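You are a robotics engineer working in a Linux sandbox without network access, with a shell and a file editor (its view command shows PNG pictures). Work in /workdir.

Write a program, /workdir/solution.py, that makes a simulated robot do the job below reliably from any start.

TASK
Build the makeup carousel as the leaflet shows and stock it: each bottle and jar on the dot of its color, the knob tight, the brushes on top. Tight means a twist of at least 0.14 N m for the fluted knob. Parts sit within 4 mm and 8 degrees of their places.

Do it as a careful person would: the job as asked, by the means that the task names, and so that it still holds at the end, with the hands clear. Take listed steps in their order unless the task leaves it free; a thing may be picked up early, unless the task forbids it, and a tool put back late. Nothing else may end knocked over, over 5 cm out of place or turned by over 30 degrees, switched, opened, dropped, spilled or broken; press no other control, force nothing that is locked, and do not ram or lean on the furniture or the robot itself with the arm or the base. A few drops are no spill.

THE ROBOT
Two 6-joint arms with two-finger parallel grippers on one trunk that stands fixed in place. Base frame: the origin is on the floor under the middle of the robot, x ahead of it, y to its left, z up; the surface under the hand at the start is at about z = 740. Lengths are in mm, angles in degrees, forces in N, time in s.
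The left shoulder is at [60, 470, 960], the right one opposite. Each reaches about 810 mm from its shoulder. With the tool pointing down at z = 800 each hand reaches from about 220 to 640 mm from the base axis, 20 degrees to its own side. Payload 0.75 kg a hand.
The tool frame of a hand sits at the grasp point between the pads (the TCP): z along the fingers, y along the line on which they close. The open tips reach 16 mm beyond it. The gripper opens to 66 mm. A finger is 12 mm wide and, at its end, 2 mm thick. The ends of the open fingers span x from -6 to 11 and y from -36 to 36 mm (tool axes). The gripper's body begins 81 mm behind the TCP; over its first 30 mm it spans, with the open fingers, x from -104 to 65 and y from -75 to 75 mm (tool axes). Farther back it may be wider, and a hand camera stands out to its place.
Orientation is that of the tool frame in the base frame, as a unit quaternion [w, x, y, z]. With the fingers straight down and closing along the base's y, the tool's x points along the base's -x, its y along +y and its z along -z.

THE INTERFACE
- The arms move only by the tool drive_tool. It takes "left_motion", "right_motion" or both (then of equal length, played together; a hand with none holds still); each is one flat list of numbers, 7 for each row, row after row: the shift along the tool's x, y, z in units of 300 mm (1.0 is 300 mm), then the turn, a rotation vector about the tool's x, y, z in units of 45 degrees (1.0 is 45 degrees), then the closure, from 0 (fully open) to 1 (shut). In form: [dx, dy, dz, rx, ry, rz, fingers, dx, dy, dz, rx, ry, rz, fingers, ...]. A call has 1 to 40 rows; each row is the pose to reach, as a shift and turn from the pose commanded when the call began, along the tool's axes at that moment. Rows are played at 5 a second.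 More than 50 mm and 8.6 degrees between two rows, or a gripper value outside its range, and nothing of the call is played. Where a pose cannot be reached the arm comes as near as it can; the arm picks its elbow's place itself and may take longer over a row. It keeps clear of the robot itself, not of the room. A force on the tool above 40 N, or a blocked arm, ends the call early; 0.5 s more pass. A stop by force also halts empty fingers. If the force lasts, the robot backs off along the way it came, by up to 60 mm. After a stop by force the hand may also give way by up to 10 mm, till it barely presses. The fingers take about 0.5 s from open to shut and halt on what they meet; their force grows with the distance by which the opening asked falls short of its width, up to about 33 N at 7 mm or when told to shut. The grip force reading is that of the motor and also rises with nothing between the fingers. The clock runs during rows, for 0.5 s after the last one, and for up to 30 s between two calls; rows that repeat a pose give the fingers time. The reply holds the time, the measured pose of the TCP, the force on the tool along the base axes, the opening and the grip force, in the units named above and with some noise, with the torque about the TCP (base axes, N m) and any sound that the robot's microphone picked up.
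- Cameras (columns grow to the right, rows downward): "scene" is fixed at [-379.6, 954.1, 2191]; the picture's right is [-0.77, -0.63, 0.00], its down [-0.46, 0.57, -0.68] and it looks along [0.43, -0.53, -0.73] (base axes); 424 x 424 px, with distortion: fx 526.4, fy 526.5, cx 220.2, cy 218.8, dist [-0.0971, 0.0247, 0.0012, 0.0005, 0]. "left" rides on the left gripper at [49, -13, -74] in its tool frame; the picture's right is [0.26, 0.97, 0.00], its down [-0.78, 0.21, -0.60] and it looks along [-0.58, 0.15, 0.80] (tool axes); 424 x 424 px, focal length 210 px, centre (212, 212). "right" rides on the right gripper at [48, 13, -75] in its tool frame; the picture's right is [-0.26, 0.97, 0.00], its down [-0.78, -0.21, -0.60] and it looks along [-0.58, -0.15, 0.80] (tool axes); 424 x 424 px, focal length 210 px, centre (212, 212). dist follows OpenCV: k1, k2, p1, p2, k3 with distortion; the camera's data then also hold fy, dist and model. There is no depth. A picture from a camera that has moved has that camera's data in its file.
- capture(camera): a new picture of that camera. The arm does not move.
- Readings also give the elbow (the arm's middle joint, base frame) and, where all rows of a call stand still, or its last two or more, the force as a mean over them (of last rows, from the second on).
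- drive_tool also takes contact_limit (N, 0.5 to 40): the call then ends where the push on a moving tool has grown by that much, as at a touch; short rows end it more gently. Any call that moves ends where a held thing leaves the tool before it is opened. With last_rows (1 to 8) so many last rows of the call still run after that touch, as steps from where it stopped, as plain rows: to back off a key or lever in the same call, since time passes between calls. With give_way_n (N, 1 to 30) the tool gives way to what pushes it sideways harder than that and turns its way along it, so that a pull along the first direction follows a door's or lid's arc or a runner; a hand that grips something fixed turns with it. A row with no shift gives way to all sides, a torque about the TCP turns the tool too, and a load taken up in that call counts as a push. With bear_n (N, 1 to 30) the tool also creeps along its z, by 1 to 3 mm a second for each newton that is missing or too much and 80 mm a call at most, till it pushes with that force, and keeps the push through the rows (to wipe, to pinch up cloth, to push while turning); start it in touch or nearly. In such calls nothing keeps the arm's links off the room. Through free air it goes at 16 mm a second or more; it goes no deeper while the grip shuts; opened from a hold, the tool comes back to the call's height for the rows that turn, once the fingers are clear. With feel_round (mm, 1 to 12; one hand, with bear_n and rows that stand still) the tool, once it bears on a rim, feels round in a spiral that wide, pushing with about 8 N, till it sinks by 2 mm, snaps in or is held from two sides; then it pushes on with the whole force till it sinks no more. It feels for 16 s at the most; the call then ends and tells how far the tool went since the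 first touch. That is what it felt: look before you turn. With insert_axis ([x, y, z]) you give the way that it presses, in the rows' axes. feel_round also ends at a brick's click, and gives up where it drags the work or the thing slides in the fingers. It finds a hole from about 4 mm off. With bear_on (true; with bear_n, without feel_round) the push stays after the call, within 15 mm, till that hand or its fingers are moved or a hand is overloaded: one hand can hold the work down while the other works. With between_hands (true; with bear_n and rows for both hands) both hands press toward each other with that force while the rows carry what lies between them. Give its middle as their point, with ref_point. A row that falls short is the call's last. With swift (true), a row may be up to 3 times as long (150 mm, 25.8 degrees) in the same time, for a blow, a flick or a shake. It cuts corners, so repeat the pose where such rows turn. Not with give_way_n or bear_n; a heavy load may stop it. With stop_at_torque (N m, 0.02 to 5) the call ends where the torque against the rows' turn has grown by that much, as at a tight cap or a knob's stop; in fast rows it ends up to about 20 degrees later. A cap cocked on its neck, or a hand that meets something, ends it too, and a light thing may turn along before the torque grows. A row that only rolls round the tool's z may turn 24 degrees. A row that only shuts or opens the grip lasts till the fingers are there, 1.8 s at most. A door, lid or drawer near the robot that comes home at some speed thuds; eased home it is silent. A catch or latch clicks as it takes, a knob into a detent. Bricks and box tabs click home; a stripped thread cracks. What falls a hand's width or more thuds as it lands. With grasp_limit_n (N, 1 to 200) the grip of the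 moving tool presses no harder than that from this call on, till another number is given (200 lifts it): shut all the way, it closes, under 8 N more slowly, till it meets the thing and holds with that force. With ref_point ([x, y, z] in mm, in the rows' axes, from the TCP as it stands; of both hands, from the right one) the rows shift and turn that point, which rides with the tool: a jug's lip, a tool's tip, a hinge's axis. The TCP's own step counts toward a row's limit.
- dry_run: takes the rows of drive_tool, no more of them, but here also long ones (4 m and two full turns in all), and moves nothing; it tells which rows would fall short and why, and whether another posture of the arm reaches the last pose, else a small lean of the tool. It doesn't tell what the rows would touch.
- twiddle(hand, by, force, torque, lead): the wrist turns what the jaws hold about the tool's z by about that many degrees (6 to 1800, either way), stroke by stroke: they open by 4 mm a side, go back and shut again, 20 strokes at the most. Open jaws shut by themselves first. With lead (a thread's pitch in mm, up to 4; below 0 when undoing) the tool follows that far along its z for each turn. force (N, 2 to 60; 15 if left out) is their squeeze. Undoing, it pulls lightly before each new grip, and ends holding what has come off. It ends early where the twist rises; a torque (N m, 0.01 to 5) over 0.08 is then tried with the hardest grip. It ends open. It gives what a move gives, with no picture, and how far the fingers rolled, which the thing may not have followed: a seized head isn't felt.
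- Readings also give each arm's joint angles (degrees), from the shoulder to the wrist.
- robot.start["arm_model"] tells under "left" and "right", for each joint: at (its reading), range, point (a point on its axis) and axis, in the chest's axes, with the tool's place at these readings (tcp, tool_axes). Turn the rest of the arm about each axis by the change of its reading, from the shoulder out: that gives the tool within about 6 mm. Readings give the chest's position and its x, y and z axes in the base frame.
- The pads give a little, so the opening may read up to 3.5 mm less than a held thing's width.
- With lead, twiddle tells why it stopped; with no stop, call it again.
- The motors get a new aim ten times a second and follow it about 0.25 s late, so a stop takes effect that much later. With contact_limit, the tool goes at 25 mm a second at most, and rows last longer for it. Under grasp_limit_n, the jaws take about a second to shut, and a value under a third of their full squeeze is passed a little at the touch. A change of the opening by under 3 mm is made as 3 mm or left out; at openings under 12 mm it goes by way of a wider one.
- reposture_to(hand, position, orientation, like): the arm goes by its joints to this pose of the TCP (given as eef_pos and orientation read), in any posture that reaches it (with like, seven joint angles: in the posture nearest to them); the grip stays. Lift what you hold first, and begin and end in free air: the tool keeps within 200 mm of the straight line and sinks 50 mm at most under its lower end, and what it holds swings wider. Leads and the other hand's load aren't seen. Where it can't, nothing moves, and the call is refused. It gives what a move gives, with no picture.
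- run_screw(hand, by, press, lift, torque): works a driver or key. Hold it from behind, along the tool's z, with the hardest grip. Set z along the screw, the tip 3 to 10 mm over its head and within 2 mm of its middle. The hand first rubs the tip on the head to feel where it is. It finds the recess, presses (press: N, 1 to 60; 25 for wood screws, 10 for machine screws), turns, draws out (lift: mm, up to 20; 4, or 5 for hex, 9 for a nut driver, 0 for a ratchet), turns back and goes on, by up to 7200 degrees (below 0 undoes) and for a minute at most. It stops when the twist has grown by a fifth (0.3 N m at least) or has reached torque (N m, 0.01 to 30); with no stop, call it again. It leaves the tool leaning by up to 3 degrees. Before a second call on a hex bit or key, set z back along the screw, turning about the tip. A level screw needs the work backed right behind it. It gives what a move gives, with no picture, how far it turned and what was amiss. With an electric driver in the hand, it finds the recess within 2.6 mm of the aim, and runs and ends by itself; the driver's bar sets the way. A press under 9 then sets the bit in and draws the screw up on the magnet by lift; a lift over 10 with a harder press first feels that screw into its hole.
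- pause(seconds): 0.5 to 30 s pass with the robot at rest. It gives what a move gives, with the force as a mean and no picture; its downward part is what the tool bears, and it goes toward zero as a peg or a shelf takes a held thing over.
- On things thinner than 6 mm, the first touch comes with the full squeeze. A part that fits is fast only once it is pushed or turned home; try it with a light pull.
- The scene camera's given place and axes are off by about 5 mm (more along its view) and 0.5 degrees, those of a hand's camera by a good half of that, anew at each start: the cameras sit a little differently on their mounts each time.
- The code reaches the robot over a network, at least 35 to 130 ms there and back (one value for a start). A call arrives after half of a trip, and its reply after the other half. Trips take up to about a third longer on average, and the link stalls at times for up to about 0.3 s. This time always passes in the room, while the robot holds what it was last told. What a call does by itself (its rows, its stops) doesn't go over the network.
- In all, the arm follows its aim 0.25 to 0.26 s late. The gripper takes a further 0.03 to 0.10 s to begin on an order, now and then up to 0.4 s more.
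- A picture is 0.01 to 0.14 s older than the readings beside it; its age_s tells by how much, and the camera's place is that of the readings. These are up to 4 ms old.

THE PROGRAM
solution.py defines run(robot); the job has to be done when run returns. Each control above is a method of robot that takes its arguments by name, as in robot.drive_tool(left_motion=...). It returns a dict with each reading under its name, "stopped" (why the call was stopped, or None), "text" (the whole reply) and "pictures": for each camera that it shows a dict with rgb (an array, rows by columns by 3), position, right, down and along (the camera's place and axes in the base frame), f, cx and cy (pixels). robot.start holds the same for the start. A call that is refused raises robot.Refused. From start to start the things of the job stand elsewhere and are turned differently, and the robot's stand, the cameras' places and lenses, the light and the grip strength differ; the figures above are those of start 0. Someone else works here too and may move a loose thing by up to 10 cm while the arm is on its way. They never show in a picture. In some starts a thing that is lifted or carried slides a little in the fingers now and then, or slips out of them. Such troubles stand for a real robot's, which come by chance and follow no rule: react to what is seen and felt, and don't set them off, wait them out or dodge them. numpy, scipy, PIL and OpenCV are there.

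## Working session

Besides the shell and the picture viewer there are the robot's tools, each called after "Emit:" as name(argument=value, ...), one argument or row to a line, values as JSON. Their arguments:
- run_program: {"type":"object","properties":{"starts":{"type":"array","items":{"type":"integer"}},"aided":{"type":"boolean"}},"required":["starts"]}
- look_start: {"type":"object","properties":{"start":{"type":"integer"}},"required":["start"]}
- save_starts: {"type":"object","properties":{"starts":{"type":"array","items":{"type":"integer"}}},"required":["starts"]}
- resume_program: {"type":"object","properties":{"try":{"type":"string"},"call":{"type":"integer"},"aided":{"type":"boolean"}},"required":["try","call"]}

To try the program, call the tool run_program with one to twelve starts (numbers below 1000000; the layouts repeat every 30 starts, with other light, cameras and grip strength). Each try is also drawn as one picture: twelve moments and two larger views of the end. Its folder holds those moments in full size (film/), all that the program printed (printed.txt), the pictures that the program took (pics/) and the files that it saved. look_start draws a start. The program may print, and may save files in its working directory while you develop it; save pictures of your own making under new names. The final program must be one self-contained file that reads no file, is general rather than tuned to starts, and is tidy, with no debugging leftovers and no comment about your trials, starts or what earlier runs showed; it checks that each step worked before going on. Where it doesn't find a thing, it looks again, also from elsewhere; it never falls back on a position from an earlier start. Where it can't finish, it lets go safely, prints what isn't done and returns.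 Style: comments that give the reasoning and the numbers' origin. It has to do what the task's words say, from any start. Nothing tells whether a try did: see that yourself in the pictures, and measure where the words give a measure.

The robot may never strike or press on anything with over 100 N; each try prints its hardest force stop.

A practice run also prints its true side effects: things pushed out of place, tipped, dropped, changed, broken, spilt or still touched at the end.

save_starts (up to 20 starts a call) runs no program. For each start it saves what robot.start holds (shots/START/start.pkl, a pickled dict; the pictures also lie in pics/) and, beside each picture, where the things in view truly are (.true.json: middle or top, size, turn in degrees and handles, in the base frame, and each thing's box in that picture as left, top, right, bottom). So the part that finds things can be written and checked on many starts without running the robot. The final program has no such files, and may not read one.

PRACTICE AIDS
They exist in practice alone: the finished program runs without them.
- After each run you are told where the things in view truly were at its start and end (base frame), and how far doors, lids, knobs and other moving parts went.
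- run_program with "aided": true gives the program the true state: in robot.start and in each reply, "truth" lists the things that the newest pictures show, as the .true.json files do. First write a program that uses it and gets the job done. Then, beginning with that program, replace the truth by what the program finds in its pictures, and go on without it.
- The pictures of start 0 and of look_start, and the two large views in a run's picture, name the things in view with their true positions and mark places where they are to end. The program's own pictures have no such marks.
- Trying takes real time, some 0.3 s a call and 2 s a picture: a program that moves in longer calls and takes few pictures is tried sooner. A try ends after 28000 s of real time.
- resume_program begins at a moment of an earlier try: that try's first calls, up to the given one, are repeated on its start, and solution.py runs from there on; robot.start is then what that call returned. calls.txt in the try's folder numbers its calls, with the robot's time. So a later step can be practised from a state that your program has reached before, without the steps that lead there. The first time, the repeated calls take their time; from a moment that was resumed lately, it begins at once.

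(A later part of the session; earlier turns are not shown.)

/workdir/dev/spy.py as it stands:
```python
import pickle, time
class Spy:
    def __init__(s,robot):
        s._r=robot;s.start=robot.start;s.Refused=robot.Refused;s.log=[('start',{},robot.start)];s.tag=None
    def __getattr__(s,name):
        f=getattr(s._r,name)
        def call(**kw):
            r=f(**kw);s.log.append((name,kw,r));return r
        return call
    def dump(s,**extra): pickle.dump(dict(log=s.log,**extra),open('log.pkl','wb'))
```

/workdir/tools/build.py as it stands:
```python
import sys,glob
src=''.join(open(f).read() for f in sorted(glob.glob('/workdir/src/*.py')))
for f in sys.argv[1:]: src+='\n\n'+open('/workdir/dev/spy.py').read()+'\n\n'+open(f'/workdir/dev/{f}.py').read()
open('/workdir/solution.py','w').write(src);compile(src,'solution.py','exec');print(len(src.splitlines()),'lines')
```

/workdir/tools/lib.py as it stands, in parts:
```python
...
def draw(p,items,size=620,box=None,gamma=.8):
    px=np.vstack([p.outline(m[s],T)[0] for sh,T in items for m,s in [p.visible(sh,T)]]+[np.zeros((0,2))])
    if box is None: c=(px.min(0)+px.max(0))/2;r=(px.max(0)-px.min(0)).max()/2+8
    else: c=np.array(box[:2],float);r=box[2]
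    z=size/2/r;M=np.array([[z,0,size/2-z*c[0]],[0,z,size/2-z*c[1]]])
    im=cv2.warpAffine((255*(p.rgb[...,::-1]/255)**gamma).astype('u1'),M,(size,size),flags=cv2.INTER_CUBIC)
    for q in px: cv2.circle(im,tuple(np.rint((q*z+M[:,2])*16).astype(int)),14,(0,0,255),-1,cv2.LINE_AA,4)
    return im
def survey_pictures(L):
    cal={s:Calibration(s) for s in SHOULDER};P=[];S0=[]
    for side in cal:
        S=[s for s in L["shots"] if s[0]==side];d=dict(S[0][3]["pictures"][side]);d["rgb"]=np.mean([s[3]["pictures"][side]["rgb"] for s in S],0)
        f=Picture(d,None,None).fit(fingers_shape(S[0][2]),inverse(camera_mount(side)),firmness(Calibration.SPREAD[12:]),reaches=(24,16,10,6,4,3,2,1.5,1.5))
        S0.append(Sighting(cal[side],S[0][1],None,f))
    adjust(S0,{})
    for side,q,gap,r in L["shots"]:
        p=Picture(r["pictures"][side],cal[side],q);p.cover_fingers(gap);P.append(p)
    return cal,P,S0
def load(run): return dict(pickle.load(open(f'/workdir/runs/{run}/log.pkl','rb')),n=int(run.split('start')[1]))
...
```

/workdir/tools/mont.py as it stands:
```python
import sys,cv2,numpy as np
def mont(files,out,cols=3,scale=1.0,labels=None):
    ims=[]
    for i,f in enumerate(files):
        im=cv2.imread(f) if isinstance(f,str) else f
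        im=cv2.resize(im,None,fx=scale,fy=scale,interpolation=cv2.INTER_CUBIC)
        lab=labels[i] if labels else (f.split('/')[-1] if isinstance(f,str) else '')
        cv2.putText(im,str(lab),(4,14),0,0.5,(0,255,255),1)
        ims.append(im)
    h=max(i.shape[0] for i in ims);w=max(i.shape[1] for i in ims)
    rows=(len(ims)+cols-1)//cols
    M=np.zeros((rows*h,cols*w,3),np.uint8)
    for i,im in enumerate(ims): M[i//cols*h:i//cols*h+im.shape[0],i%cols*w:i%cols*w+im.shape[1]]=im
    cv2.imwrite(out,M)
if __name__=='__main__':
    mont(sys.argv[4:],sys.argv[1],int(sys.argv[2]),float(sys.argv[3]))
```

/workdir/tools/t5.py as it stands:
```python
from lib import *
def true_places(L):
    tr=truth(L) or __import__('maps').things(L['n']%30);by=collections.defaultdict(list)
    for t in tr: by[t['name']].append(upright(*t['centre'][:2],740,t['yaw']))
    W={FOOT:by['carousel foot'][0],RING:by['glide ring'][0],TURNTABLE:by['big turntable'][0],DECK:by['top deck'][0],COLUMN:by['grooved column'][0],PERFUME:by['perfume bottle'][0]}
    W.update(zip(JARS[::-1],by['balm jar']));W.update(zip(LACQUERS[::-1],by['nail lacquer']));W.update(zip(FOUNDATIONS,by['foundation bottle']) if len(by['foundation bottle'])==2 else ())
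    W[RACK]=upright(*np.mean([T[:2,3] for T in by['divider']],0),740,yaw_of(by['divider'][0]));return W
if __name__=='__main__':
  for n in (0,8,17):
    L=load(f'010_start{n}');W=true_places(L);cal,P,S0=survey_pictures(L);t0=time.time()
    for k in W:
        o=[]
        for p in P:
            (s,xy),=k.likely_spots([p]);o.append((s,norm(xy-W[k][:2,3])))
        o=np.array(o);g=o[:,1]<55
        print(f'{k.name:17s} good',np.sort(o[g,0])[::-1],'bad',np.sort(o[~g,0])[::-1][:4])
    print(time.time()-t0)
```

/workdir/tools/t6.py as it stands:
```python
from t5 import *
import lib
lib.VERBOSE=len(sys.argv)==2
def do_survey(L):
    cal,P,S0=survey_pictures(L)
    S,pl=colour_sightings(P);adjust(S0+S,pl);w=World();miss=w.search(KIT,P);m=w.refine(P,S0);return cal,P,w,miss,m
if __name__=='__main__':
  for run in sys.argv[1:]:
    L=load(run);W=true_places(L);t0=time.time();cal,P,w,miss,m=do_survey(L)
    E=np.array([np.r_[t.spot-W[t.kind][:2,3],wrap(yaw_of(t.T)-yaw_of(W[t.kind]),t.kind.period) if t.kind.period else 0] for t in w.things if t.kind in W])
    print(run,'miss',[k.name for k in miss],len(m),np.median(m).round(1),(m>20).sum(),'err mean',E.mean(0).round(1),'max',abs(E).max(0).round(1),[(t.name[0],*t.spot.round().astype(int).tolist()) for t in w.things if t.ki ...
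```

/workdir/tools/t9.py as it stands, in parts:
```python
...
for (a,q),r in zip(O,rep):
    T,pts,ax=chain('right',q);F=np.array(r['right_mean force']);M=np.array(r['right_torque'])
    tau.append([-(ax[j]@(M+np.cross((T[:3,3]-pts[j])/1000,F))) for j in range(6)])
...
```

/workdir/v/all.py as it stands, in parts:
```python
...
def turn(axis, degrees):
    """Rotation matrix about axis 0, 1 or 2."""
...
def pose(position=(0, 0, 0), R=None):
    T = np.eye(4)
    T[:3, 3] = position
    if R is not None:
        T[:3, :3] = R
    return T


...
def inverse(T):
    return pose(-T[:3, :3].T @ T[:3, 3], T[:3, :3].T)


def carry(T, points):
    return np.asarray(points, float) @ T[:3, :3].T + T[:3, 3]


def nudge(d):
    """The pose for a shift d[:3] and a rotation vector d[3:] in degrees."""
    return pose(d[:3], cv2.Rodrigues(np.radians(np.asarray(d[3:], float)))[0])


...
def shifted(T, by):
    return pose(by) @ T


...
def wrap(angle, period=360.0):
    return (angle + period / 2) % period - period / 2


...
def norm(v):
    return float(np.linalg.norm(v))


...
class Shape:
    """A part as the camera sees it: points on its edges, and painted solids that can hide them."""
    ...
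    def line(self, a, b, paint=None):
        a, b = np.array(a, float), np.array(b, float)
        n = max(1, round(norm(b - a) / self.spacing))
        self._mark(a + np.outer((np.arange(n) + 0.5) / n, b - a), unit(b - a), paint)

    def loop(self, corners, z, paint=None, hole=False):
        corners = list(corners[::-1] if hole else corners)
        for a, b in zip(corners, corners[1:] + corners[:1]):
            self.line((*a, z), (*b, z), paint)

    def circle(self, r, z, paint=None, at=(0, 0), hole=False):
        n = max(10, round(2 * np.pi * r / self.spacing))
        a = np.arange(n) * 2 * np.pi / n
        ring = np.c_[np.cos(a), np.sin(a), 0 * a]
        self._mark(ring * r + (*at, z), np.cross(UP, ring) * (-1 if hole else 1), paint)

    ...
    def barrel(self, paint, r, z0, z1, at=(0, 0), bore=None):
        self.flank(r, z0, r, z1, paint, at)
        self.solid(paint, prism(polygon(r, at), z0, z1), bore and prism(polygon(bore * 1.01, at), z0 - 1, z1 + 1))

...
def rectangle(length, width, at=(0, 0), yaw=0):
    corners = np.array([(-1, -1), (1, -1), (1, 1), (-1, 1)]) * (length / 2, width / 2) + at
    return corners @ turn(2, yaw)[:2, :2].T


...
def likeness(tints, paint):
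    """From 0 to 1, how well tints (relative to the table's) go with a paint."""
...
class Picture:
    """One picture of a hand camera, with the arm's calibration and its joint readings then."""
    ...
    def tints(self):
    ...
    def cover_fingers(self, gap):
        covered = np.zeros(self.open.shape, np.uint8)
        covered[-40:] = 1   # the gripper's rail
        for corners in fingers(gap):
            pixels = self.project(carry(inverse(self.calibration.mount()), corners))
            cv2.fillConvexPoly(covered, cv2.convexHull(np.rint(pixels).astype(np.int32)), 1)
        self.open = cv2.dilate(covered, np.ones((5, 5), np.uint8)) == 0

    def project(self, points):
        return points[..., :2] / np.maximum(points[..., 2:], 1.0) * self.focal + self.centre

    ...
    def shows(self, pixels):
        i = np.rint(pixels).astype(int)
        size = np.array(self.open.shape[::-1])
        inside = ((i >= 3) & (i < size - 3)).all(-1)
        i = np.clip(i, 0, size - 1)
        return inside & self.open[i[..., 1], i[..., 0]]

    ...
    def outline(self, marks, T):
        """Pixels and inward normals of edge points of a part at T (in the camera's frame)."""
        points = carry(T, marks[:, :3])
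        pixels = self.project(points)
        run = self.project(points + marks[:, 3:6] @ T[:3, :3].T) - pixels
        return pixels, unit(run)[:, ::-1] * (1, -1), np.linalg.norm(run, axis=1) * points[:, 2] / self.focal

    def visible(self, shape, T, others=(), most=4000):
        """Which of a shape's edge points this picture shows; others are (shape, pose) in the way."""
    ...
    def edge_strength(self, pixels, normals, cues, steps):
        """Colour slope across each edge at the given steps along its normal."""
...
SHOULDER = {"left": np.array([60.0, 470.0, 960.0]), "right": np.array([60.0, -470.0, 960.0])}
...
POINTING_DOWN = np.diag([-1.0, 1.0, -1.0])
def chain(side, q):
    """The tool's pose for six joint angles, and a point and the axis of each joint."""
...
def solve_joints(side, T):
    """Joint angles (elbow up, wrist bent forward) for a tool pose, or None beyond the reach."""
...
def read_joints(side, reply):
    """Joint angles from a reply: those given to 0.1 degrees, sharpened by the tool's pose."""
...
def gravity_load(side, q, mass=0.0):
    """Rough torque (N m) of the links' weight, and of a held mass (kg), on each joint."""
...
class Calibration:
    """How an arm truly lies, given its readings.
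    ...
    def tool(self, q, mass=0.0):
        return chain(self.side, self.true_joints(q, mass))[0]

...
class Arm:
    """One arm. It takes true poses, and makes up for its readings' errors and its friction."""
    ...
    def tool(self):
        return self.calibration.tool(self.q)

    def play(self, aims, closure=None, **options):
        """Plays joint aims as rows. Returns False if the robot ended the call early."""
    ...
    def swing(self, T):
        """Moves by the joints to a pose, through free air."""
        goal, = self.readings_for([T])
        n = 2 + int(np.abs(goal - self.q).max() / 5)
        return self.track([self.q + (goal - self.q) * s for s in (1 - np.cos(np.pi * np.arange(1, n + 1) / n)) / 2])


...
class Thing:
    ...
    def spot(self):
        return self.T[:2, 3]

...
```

View /workdir/v/a.png

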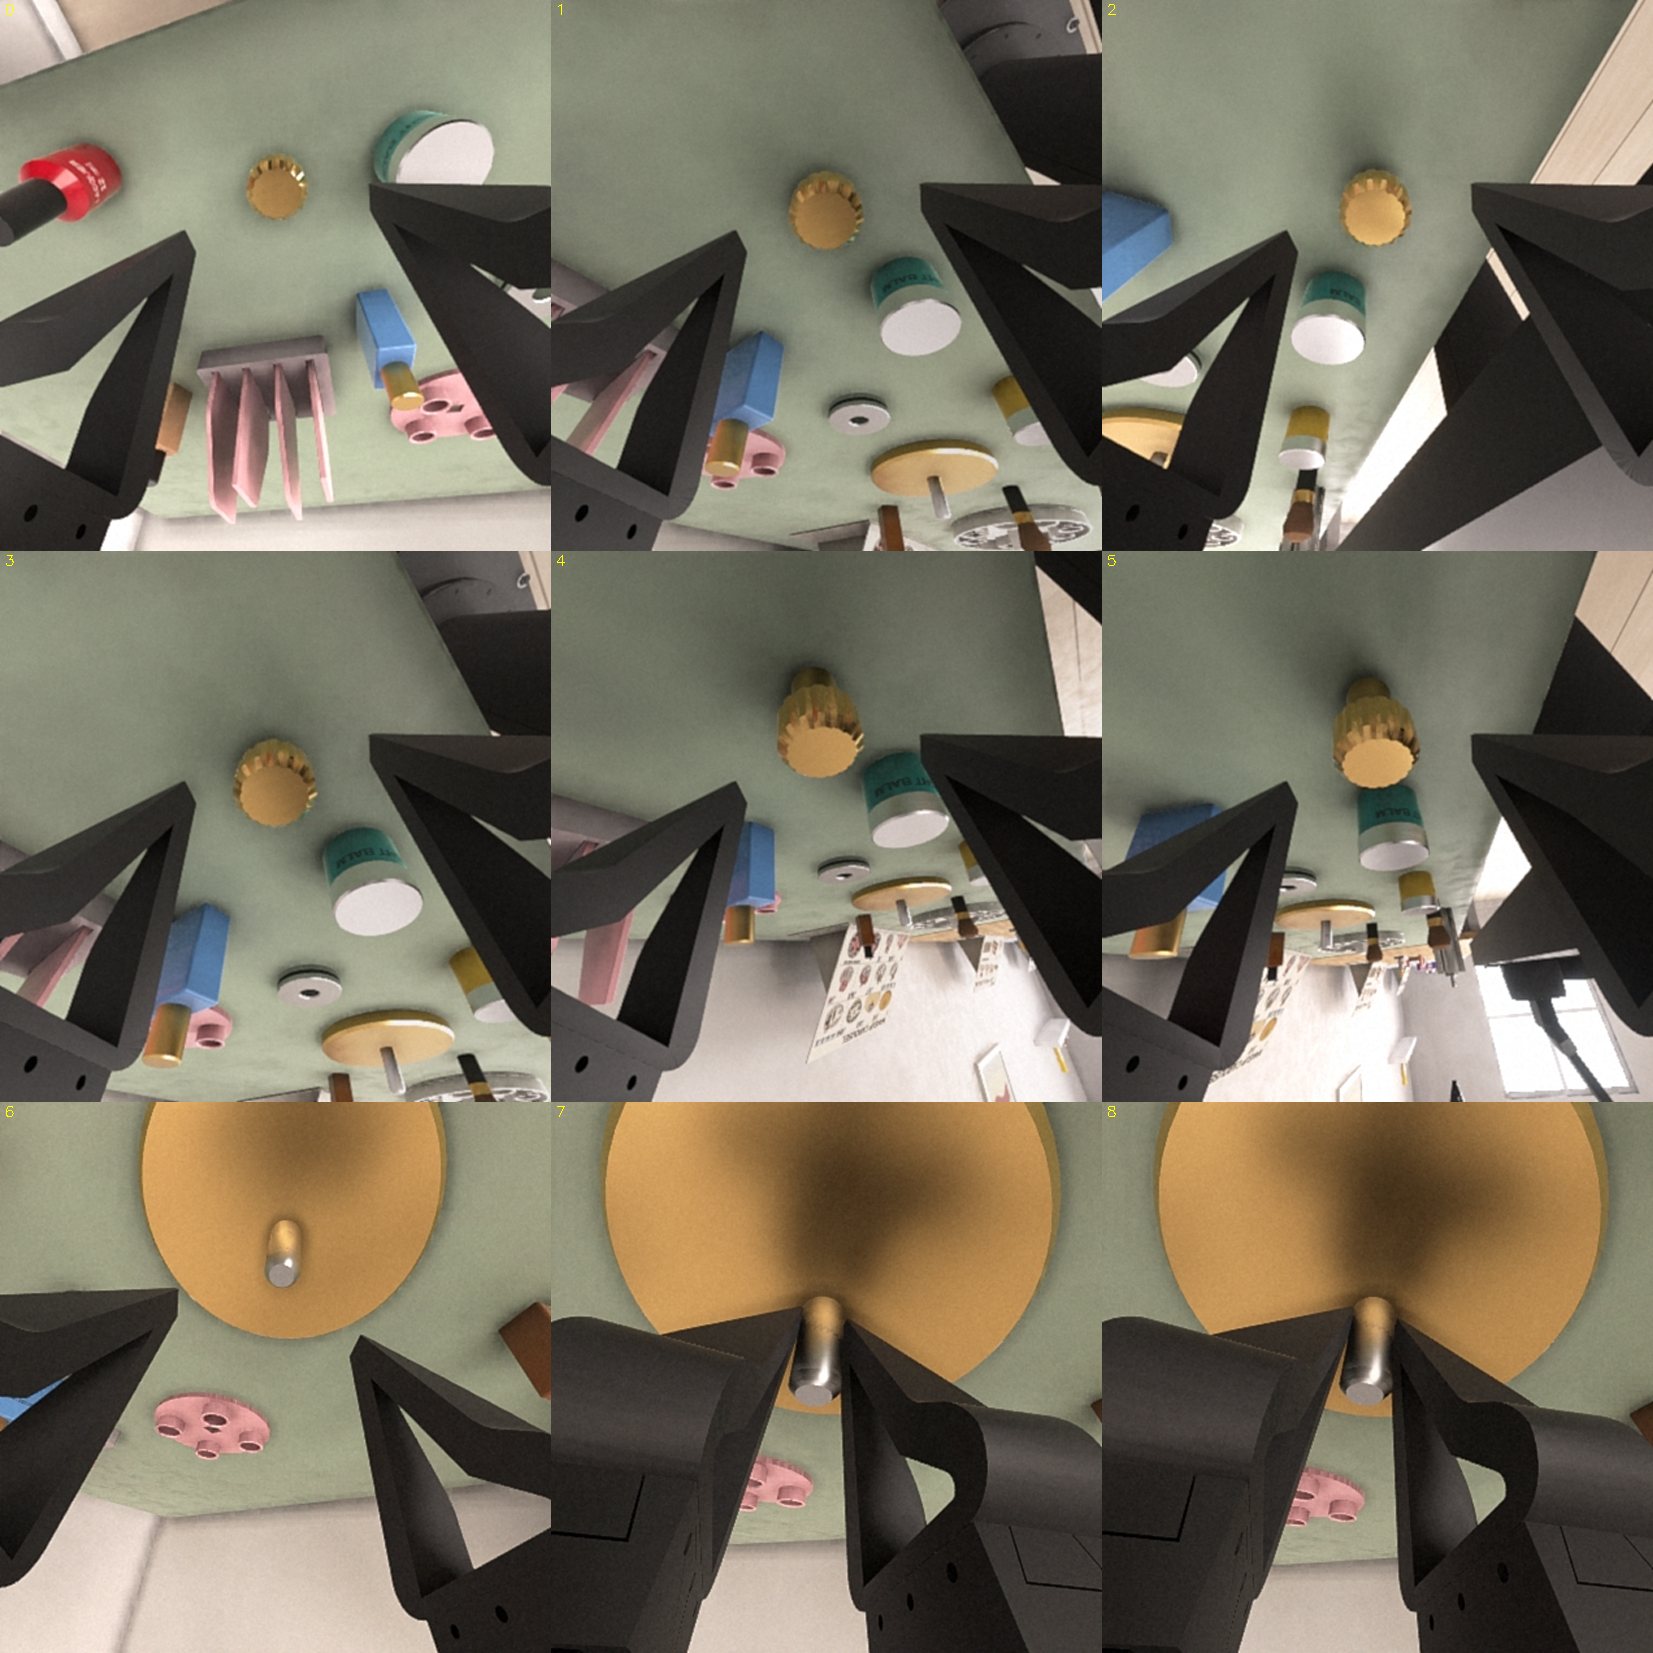

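```bash
cd /workdir/tools; sed -i "s/r\['right_mean force'\]/r['right_force']/" t9.py; python3 t9.py && echo ok
```

```text
0 [-0.13 -0.01] res 0.243 tau sd 0.244 lag sd 0.118
1 [1.04 0.21] res 0.523 tau sd 0.65 lag sd 0.371
2 [ 2.83 -0.42] res 1.18 tau sd 1.255 lag sd 0.151
3 [-0.04  0.04] res 0.106 tau sd 0.106 lag sd 0.146
4 [1.83 0.42] res 0.658 tau sd 0.712 lag sd 0.149
5 [0.08 0.03] res 0.032 tau sd 0.036 lag sd 0.209
time: 231.8
left_eef_pos: [281.6, 62.7, 1049.2]
left_orientation: [-0.005, 0.002, 1.0, 0.007]
left_force: [-0.2, -0.3, -1.0]
left_torque: [0.0, -0.01, -0.02]
left_finger_gap: 65.9
left_grip_force: 0.1
left_joint angles: [61.4, 22.3, 0.0, 61.1, 0.2, 97.6, 61.1]
left_elbow: [141.1, 321.8, 1215.0]
right_eef_pos: [402.2, -200.2, 949.8]
right_orientation: [0.084, -0.381, 0.92, 0.029]
right_force: [-2.3, -2.2, -2.4]
right_torque: [0.2, -0.14, -0.03]
right_finger_gap: 65.9
right_grip_force: 0.0
right_joint angles: [38.0, 11.1, 0.0, 97.6, 0.7, 61.1, -7.3]
right_elbow: [152.0, -398.1, 1243.1]
right joints allow a turn about the tool's z of: [180.0, -160.0]
chest position: [0.1, 0.0, 960.1]
chest axes: [[1.0, 0.0, 0.0], [0.0, 1.0, 0.0], [0.0, 0.0, 1.0]]
ok
```

View /workdir/v/a.png

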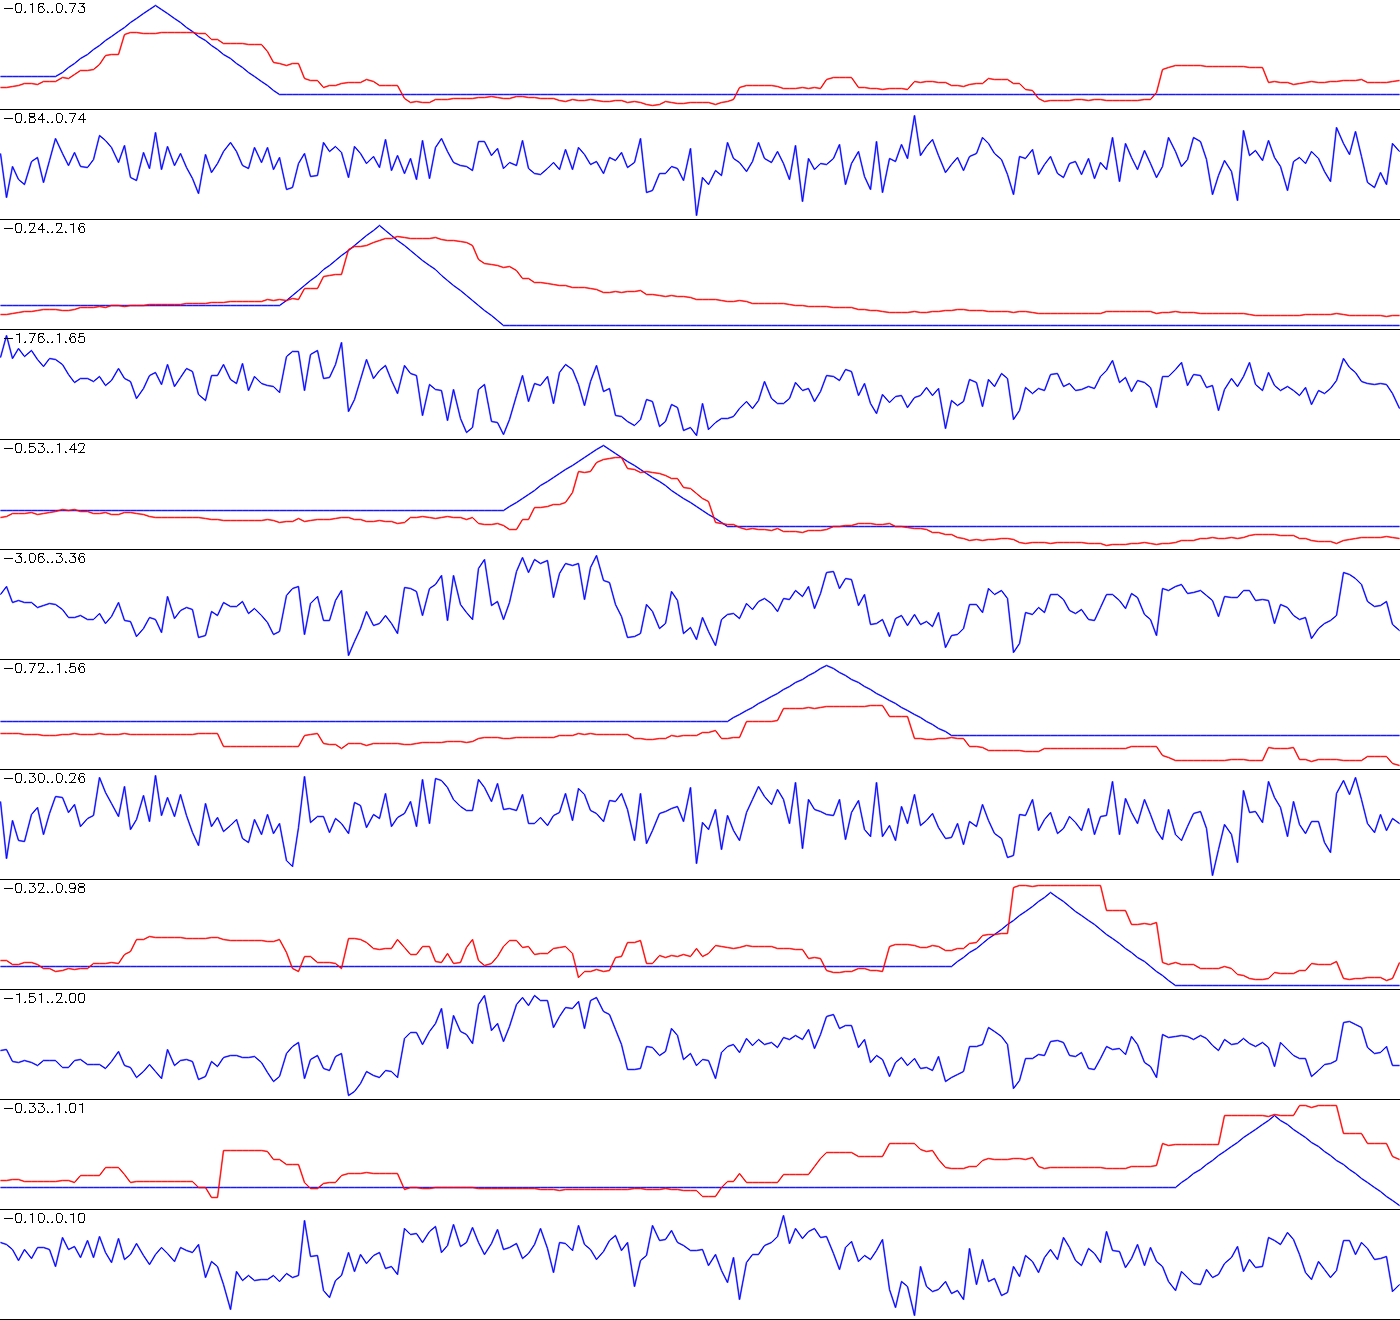

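```bash
cd /workdir; cat > dev/e2.py <<'E'
def tp(p,yaw,tilt): return pose(p,turn(2,yaw)@turn(1,-tilt)@POINTING_DOWN)
def run(robot):
    robot=Spy(robot);R=Arm(robot,'right');out={}
    R.swing(tp((400,-200,1000),45,10));R.swing(tp((400,-200,950),45,10))
    A=R.aim.copy();B=solve_joints('right',shifted(chain('right',A)[0],(0,0,30)))
    def rec(name,f,n=10):
        o=[]
        for i in range(n): f(i);o.append((R.aim.copy(),R.q.copy()))
        out[name]=np.array(o)
    def ab(n,rep,**o):
        def f(i): R.play(list(np.linspace(A,B,3)[1:])+[B]+list(np.linspace(B,A,n+1)[1:])+[A]*rep,**o)
        return f
    rec('fast',ab(1,1));rec('slow',ab(12,1));rec('slow+rest',ab(8,8));rec('limit',ab(4,1,contact_limit=30))
    rec('tiny',lambda i:R.play([A+1e-4*(i%2)]*2),14)
    rec('tiny8',lambda i:R.play([A+1e-3*(k%2) for k in range(8)]),10)
    rec('.01',lambda i:R.play([A+.01*(i%2)]*2),14)
    rec('.03',lambda i:R.play([A+.03*(i%2)]*2),14)
    robot.dump(out=out)
E
python3 tools/build.py e2; cat > tools/t9.py <<'E'
from lib import *
L=load(sys.argv[1])
for k,o in L['out'].items():
    T0=chain('right',o[0,0])[0];P=np.array([chain('right',q)[0][:3,3]-T0[:3,3] for a,q in o])
    print(k,'lag',(o[:,0]-o[:,1]).mean(0),'sd',o[:,1].std(0),'xyz',P.mean(0),'sd',P.std(0))
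    print('    roll',np.rint((o[:,1,5]-o[0,0,5])*100).astype(int),'pitch',np.rint((o[:,1,4]-o[0,0,4])*100).astype(int))
E
```

```text
1125 lines
```

Emit:
run_program(
  starts=[7],
  aided=true,
)

```text
start 7: the program ran to its end; ended at 201 s after 94 calls; force stops 0; side effects: none; picture: runs/014_start7/film.png
truly, at the start (base frame, mm): carousel foot middle [425.0, 47.0, 766.0], turned -71.0 degrees; glide ring middle [399.0, -121.0, 746.0], turned -58.0 degrees; big turntable middle [465.0, 392.0, 759.0], turned -164.0 degrees; nail lacquer middle [244.0, -393.0, 777.0], turned 179.0 degrees; nail lacquer middle [373.0, -419.0, 777.0], turned 89.0 degrees; balm jar middle [278.0, -216.0, 760.0], turned -48.0 degrees; balm jar middle [277.0, -53.0, 760.0], turned -126.0 degrees; foundation bottle middle [467.0, -453.0, 781.0], turned -69.0 degrees; foundation bottle middle [572.0, 151.0, 781.0], turned -144.0 degrees; perfume bottle middle [398.0, -243.0, 779.0], turned 176.0 degrees; grooved column middle [254.0, 163.0, 801.0], turned 26.0 degrees; divider middle [468.0, -303.0, 794.0], turned -3.0 degrees; divider middle [467.0, -331.0, 794.0], turned 177.0 degrees; divider middle [465.0, -359.0, 794.0], turned -3.0 degrees; divider middle [464.0, -387.0, 794.0], turned 177.0 degrees; top deck middle [569.0, -159.0, 750.0], turned -7.0 degrees
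truly, at the end (base frame, mm): carousel foot middle [425.0, 47.0, 766.0], turned -71.0 degrees; glide ring middle [399.0, -121.0, 746.0], turned -58.0 degrees; big turntable middle [465.0, 392.0, 759.0], turned -164.0 degrees; nail lacquer middle [244.0, -393.0, 777.0], turned 179.0 degrees; nail lacquer middle [373.0, -419.0, 777.0], turned 89.0 degrees; balm jar middle [278.0, -216.0, 760.0], turned -48.0 degrees; balm jar middle [277.0, -53.0, 760.0], turned -126.0 degrees; foundation bottle middle [467.0, -453.0, 781.0], turned -69.0 degrees; foundation bottle middle [572.0, 151.0, 781.0], turned -144.0 degrees; perfume bottle middle [398.0, -243.0, 779.0], turned 176.0 degrees; grooved column middle [254.0, 163.0, 801.0], turned 26.0 degrees; divider middle [468.0, -303.0, 794.0], turned -3.0 degrees; divider middle [467.0, -331.0, 794.0], turned 177.0 degrees; divider middle [465.0, -359.0, 794.0], turned -3.0 degrees; top deck middle [569.0, -159.0, 750.0], turned -7.0 degrees; kabuki brush middle [264.0, 72.0, 775.0], turned 174.0 degrees
```

```bash
cd /workdir/tools; python3 t9.py 014_start7
```

```text
fast lag [-0.    0.39  0.27  0.32 -0.24 -0.15] sd [0.08 0.19 0.29 0.02 0.14 0.11] xyz [ 1.06 -0.35  4.23] sd [0.92 0.89 0.65]
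    roll [ 8 26 26 25 17 17 10 29 -2 -3] pitch [21 36 33 25 44 36  6  5  4 33]
slow lag [ 0.02  0.24  0.52  0.31 -0.34 -0.12] sd [0.06 0.08 0.07 0.01 0.06 0.07] xyz [1.86 0.13 4.45] sd [0.42 0.38 0.42]
    roll [17  7  7 -2  7  8 20 18 18 19] pitch [35 25 24 33 37 44 35 34 43 34]
slow+rest lag [-0.    0.28  0.34  0.28 -0.27 -0.16] sd [0.01 0.11 0.21 0.02 0.12 0.06] xyz [ 1.19 -0.11  3.81] sd [0.66 0.47 0.54]
    roll [20  7  8 16 19  8 27 19 19 20] pitch [19 25 35 25 49 45 24 24  6 17]
limit lag [ 0.03  0.29  0.41  0.29 -0.29 -0.13] sd [0.09 0.13 0.22 0.01 0.13 0.12] xyz [ 1.59 -0.12  4.26] sd [0.6  0.85 0.64]
    roll [37 30  9 11 -2  9  9  9 -1 16] pitch [43  6 34 25 16 32 15 26 44 46]
tiny lag [-0.01  0.34  0.29  0.28 -0.37 -0.19] sd [0.01 0.04 0.07 0.   0.04 0.01] xyz [ 0.71 -0.45  3.95] sd [0.19 0.14 0.64]
    roll [16 16 16 19 20 20 20 20 20 19 20 19 19 20] pitch [45 45 44 38 38 33 34 34 36 36 36 33 32 33]
tiny8 lag [-0.    0.19  0.14  0.29 -0.3  -0.18] sd [0.01 0.03 0.04 0.01 0.04 0.01] xyz [ 0.29 -0.85  1.98] sd [0.12 0.04 0.38]
    roll [19 19 19 19 17 17 17 17 17 17] pitch [33 34 33 33 35 35 26 25 25 24]
.01 lag [-0.01  0.11  0.04  0.29 -0.2  -0.12] sd [0.01 0.02 0.03 0.01 0.1  0.03] xyz [ 0.08 -0.89  0.89] sd [0.15 0.16 0.25]
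    roll [17 17  9 17 17 17  9  9 10  9  9 10 10 10] pitch [26 27 27 27 29 28 28 28 27  5  7  6  9  8]
.03 lag [-0.    0.03  0.08  0.3  -0.08 -0.08] sd [0.01 0.03 0.02 0.01 0.03 0.  ] xyz [ 0.45 -0.55  0.36] sd [0.07 0.06 0.13]
    roll [10 10 10 10  9 10 10 10 10 10  9 10  9  9] pitch [ 8  8  7  8  5  7  7  8  8  8 14 13 13 12]
```

```bash
cd /workdir/tools; cat > t9.py <<'E'
from lib import *
L=load('012_start7');S=L['shots'];cal={s:Calibration(s) for s in SHOULDER}
for s in cal: cal[s].values=L['cal'][s]
P=[Picture(r['pictures'][s],cal[s],q) for s,q,g,r in S[L['n0']:]]
for p in P:p.cover_fingers(66)
T=[T for n,T in L['things'] if n=='knob'][0]
def knob(r,h,rh,zh,rt):
    s=Shape(1);s.barrel('gold',rh,0,zh);s.circle(rh,0,'gold');s.barrel('gold',r,zh,h);s.circle(r,zh,'gold');s.circle(rt,h);return s
def score(v):
    sh=knob(*v[:5]);t=0
    for p in P[:6]:
        C=inverse(p.camera)@shifted(T,(v[5],v[6],0));m,s=p.visible(sh,C);px,n,_=p.outline(m[s],C)
        e=p.edge_strength(px,n,m[s][:,6:],np.arange(-1.5,1.6,.5));t+=(np.minimum(e,25)@np.array([.1,.4,.8,1,.8,.4,.1])).mean()
    return -t
from scipy.optimize import minimize
best=min((minimize(score,x0,method='Powell',options=dict(xtol=.02,maxfev=500)) for x0 in([12,28,7,13,11,0,0],[12,24,6,10,11,0,0])),key=lambda r:r.fun)
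v=best.x;print(v,best.fun)
ims=[draw(p,[(knob(*v[:5]),inverse(p.camera)@shifted(T,(v[5],v[6],0)))],420) for p in(P[3],P[4],P[5])]
def box(s,x0,x1,y0,y1,z0,z1):
    c=rectangle(x1-x0,y1-y0,((x0+x1)/2,(y0+y1)/2));s.loop(c,z0);s.loop(c,z1)
    for k in c:s.line((*k,z0),(*k,z1))
h=Shape(3);box(h,-22,22,-75,75,-98,-66);box(h,-106,-55,-23,23,-152,-104);box(h,42,66,2,24,-92,-68);box(h,-30,30,-30,30,-200,-98)
for p,q in zip(P[6:10],L['hand']):
    if len(ims) in(4,) and q is L['hand'][1] or q is L['hand'][0] or q is L['hand'][3]:
        p.open[:]=True;ims.append(draw(p,[(h,inverse(p.camera)@cal['right'].tool(q))],420,gamma=.5))
mont(ims,'/workdir/v/a.png',3,1,labels=range(9))
E
python3 t9.py
```

```text
[14.8  36.74  8.71 20.67 11.89  2.39  0.16] -312.0374066486529
```

View /workdir/v/a.png

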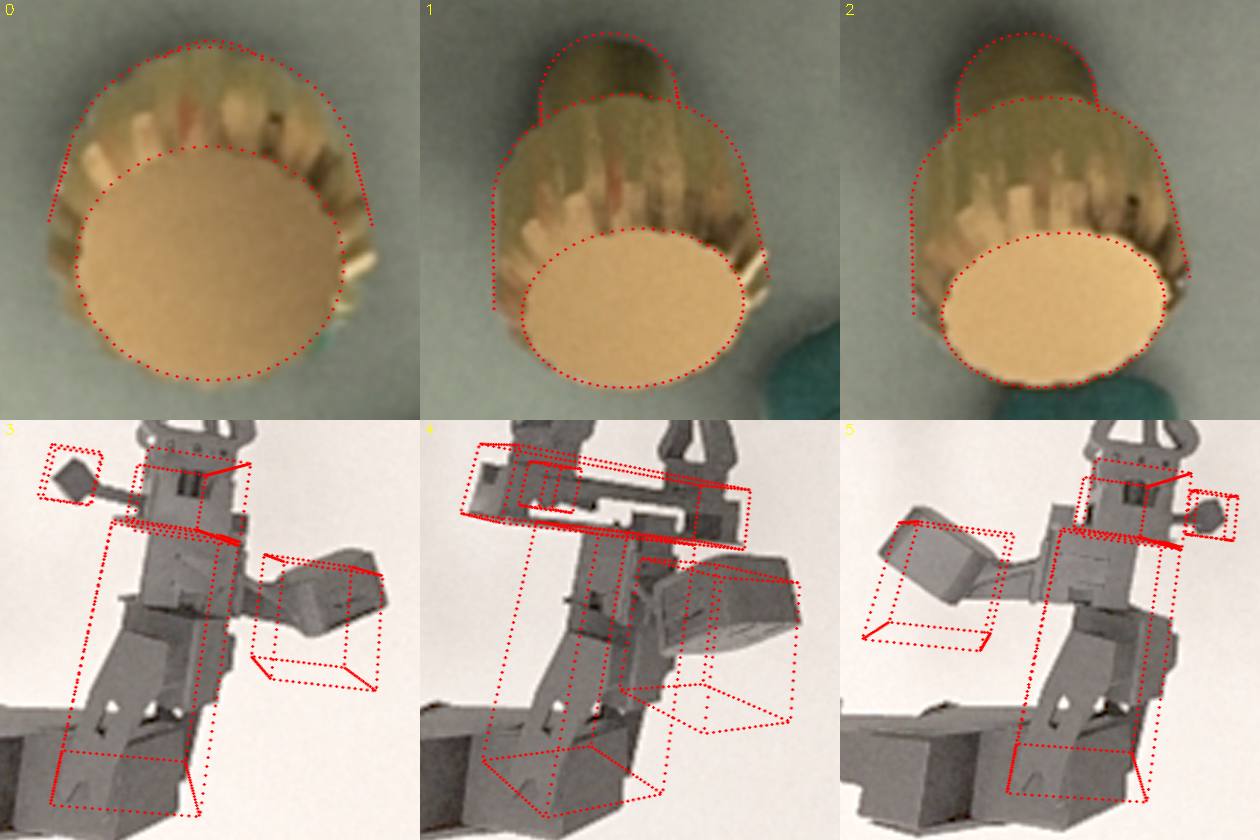

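```bash
cd /workdir/tools; cat > t9.py <<'E'
from lib import *
D=[]
for run in sorted(glob.glob('/workdir/runs/01[012]_*')):
    L=load(run.split('/')[-1]);log=L['log'][:66]
    for side in SHOULDER:
        aim=read_joints(side,log[0][2]);T=chain(side,aim)[0];q0=aim
        for i,(n,kw,r) in enumerate(log[1:],1):
            if side+'_motion' not in kw: continue
            rows=np.reshape(kw[side+'_motion'],(-1,7))[:,:6]*np.repeat((300,45),3)
            T=T@nudge(rows[-1]);aim=solve_joints(side,T);q=read_joints(side,r)
            if i+1<len(log) and log[i+1][0]=='capture' and len(rows)>4: D.append((wrap(aim-q),q-q0,gravity_load(side,q),np.full(6,int(run.split('start')[1])*2+(side=='left'))))
            q0=q
D=np.array(D);print(D.shape)
for j in range(6):
  for w in(1,-1):
    m=w*D[:,1,j]>1.5;lag,g,k=D[m,0,j],D[m,2,j],D[m,3,j]
    c=np.polyfit(g,lag,1) if g.std()>.01 else np.array([0,lag.mean()]);res=lag-np.polyval(c,g)
    per=np.array([res[k==u].mean() for u in np.unique(k)]);within=np.concatenate([res[k==u]-res[k==u].mean() for u in np.unique(k)])
    print(j,w,m.sum(),'load %.2f..%.2f'%(g.min(),g.max()),'mean %.2f'%lag.mean(),c,'res %.2f between %.2f within %.2f'%(res.std(),per.std(),within.std()))
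E
python3 t9.py
cat > t10.py <<'E'
from t6 import *
ims=[]
for run in sys.argv[1:]:
    L=load(run);cal,P,w,miss,m=do_survey(L)
    x,y=np.meshgrid(np.arange(900,100,-5.),np.arange(800,-800,-5.),indexing='ij');G=np.stack([x,y,x*0+740],-1);S=[]
    for p in P:
        C=carry(inverse(p.camera),G);px=p.project(C);ok=p.shows(px)&(C[...,2]>50)&(np.linalg.norm(C,axis=-1)<750)
        u,v=np.moveaxis(np.rint(px).astype(int)*ok[...,None],-1,0);S.append(likeness(p.tints[v,u],'table')*ok)
    S=np.sort(S,0);im=np.dstack([S[-2]>.5,S[-1]>.5,S[-2]>.5]).astype('u1')*255
    im=cv2.resize(im,None,fx=2,fy=2,interpolation=0)
    for t in w.things: cv2.circle(im,(int((800-t.spot[1])*.4),int((900-t.spot[0])*.4)),int(t.kind.radius*.4),(0,0,255),1)
    ims.append(im)
mont(ims,'/workdir/v/a.png',2,1,labels=sys.argv[1:])
E
python3 t10.py 011_start3 011_start29 011_start20 011_start14 010_start8 011_start22 | grep -v '^   '
```

```text
(240, 4, 6)
0 1 86 load 0.00..0.00 mean 0.14 [0.   0.14] res 0.28 between 0.28 within 0.17
0 -1 90 load 0.00..0.00 mean -0.26 [ 0.   -0.26] res 0.30 between 0.25 within 0.22
1 1 160 load 3.79..8.46 mean 0.28 [-0.12  1.08] res 0.25 between 0.16 within 0.19
1 -1 58 load 2.97..6.52 mean -0.73 [-0.23  0.4 ] res 0.23 between 0.17 within 0.17
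2 1 80 load 1.60..3.53 mean 0.13 [-0.36  1.34] res 0.29 between 0.18 within 0.22
2 -1 157 load 1.56..3.65 mean -0.36 [-0.45  1.17] res 0.55 between 0.26 within 0.48
3 1 91 load -0.31..0.07 mean 0.13 [-1.3   0.06] res 0.54 between 0.37 within 0.41
3 -1 85 load -0.13..0.31 mean 0.11 [-1.26  0.18] res 0.48 between 0.31 within 0.38
4 1 93 load -0.19..0.15 mean 0.10 [-0.95  0.07] res 0.37 between 0.17 within 0.33
4 -1 104 load -0.20..0.19 mean -0.11 [-0.29 -0.11] res 0.24 between 0.16 within 0.18
5 1 120 load -0.00..0.00 mean 0.11 [0.   0.11] res 0.38 between 0.27 within 0.27
5 -1 119 load -0.00..0.00 mean -0.25 [ 0.   -0.25] res 0.39 between 0.25 within 0.29
```

View /workdir/v/a.png

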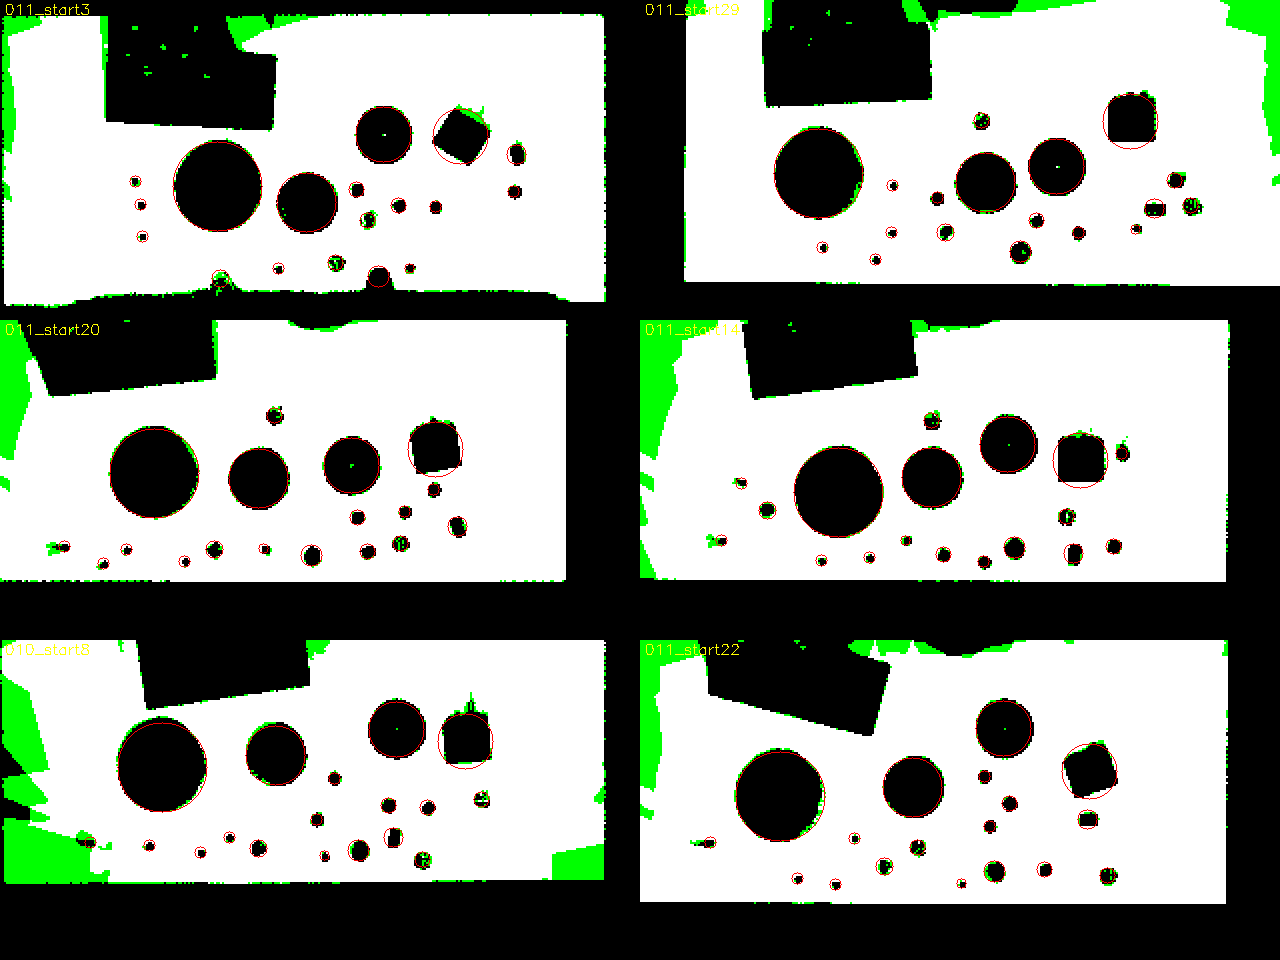

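```bash
cd /workdir/tools; cat > t9.py <<'E'
from lib import *
ims=[]
for n in (8,3):
    d=pickle.load(open(f'/workdir/shots/{n}/start.pkl','rb'))['pictures']['scene']
    R=np.stack([d['right'],d['down'],d['along']],1);K=np.array([[d['f'],0,d['cx']],[0,d.get('fy',d['f']),d['cy']],[0,0,1.]])
    im=cv2.resize((255*(np.asarray(d['rgb'])[...,::-1]/255)**.5).astype('u1'),None,fx=2,fy=2,interpolation=cv2.INTER_CUBIC)
    def pr(X): return cv2.projectPoints((np.array(X,float)-d['position'])@R,np.zeros(3),np.zeros(3),K,np.array(d['dist'],float))[0][:,0]*2
    for a,b in [((150,-600,830),(150,600,830)),((0,0,830),(0,0,1500)),((100,0,830),(100,0,1200)),((60,470,830),(60,470,960)),((60,-470,830),(60,-470,960))]:
        cv2.polylines(im,[pr(np.linspace(a,b,9)).astype('i4')],False,(0,0,255),1)
    ims.append(im)
mont(ims,'/workdir/v/a.png',2,1)
E
python3 t9.py
```

```text
(no output)
```

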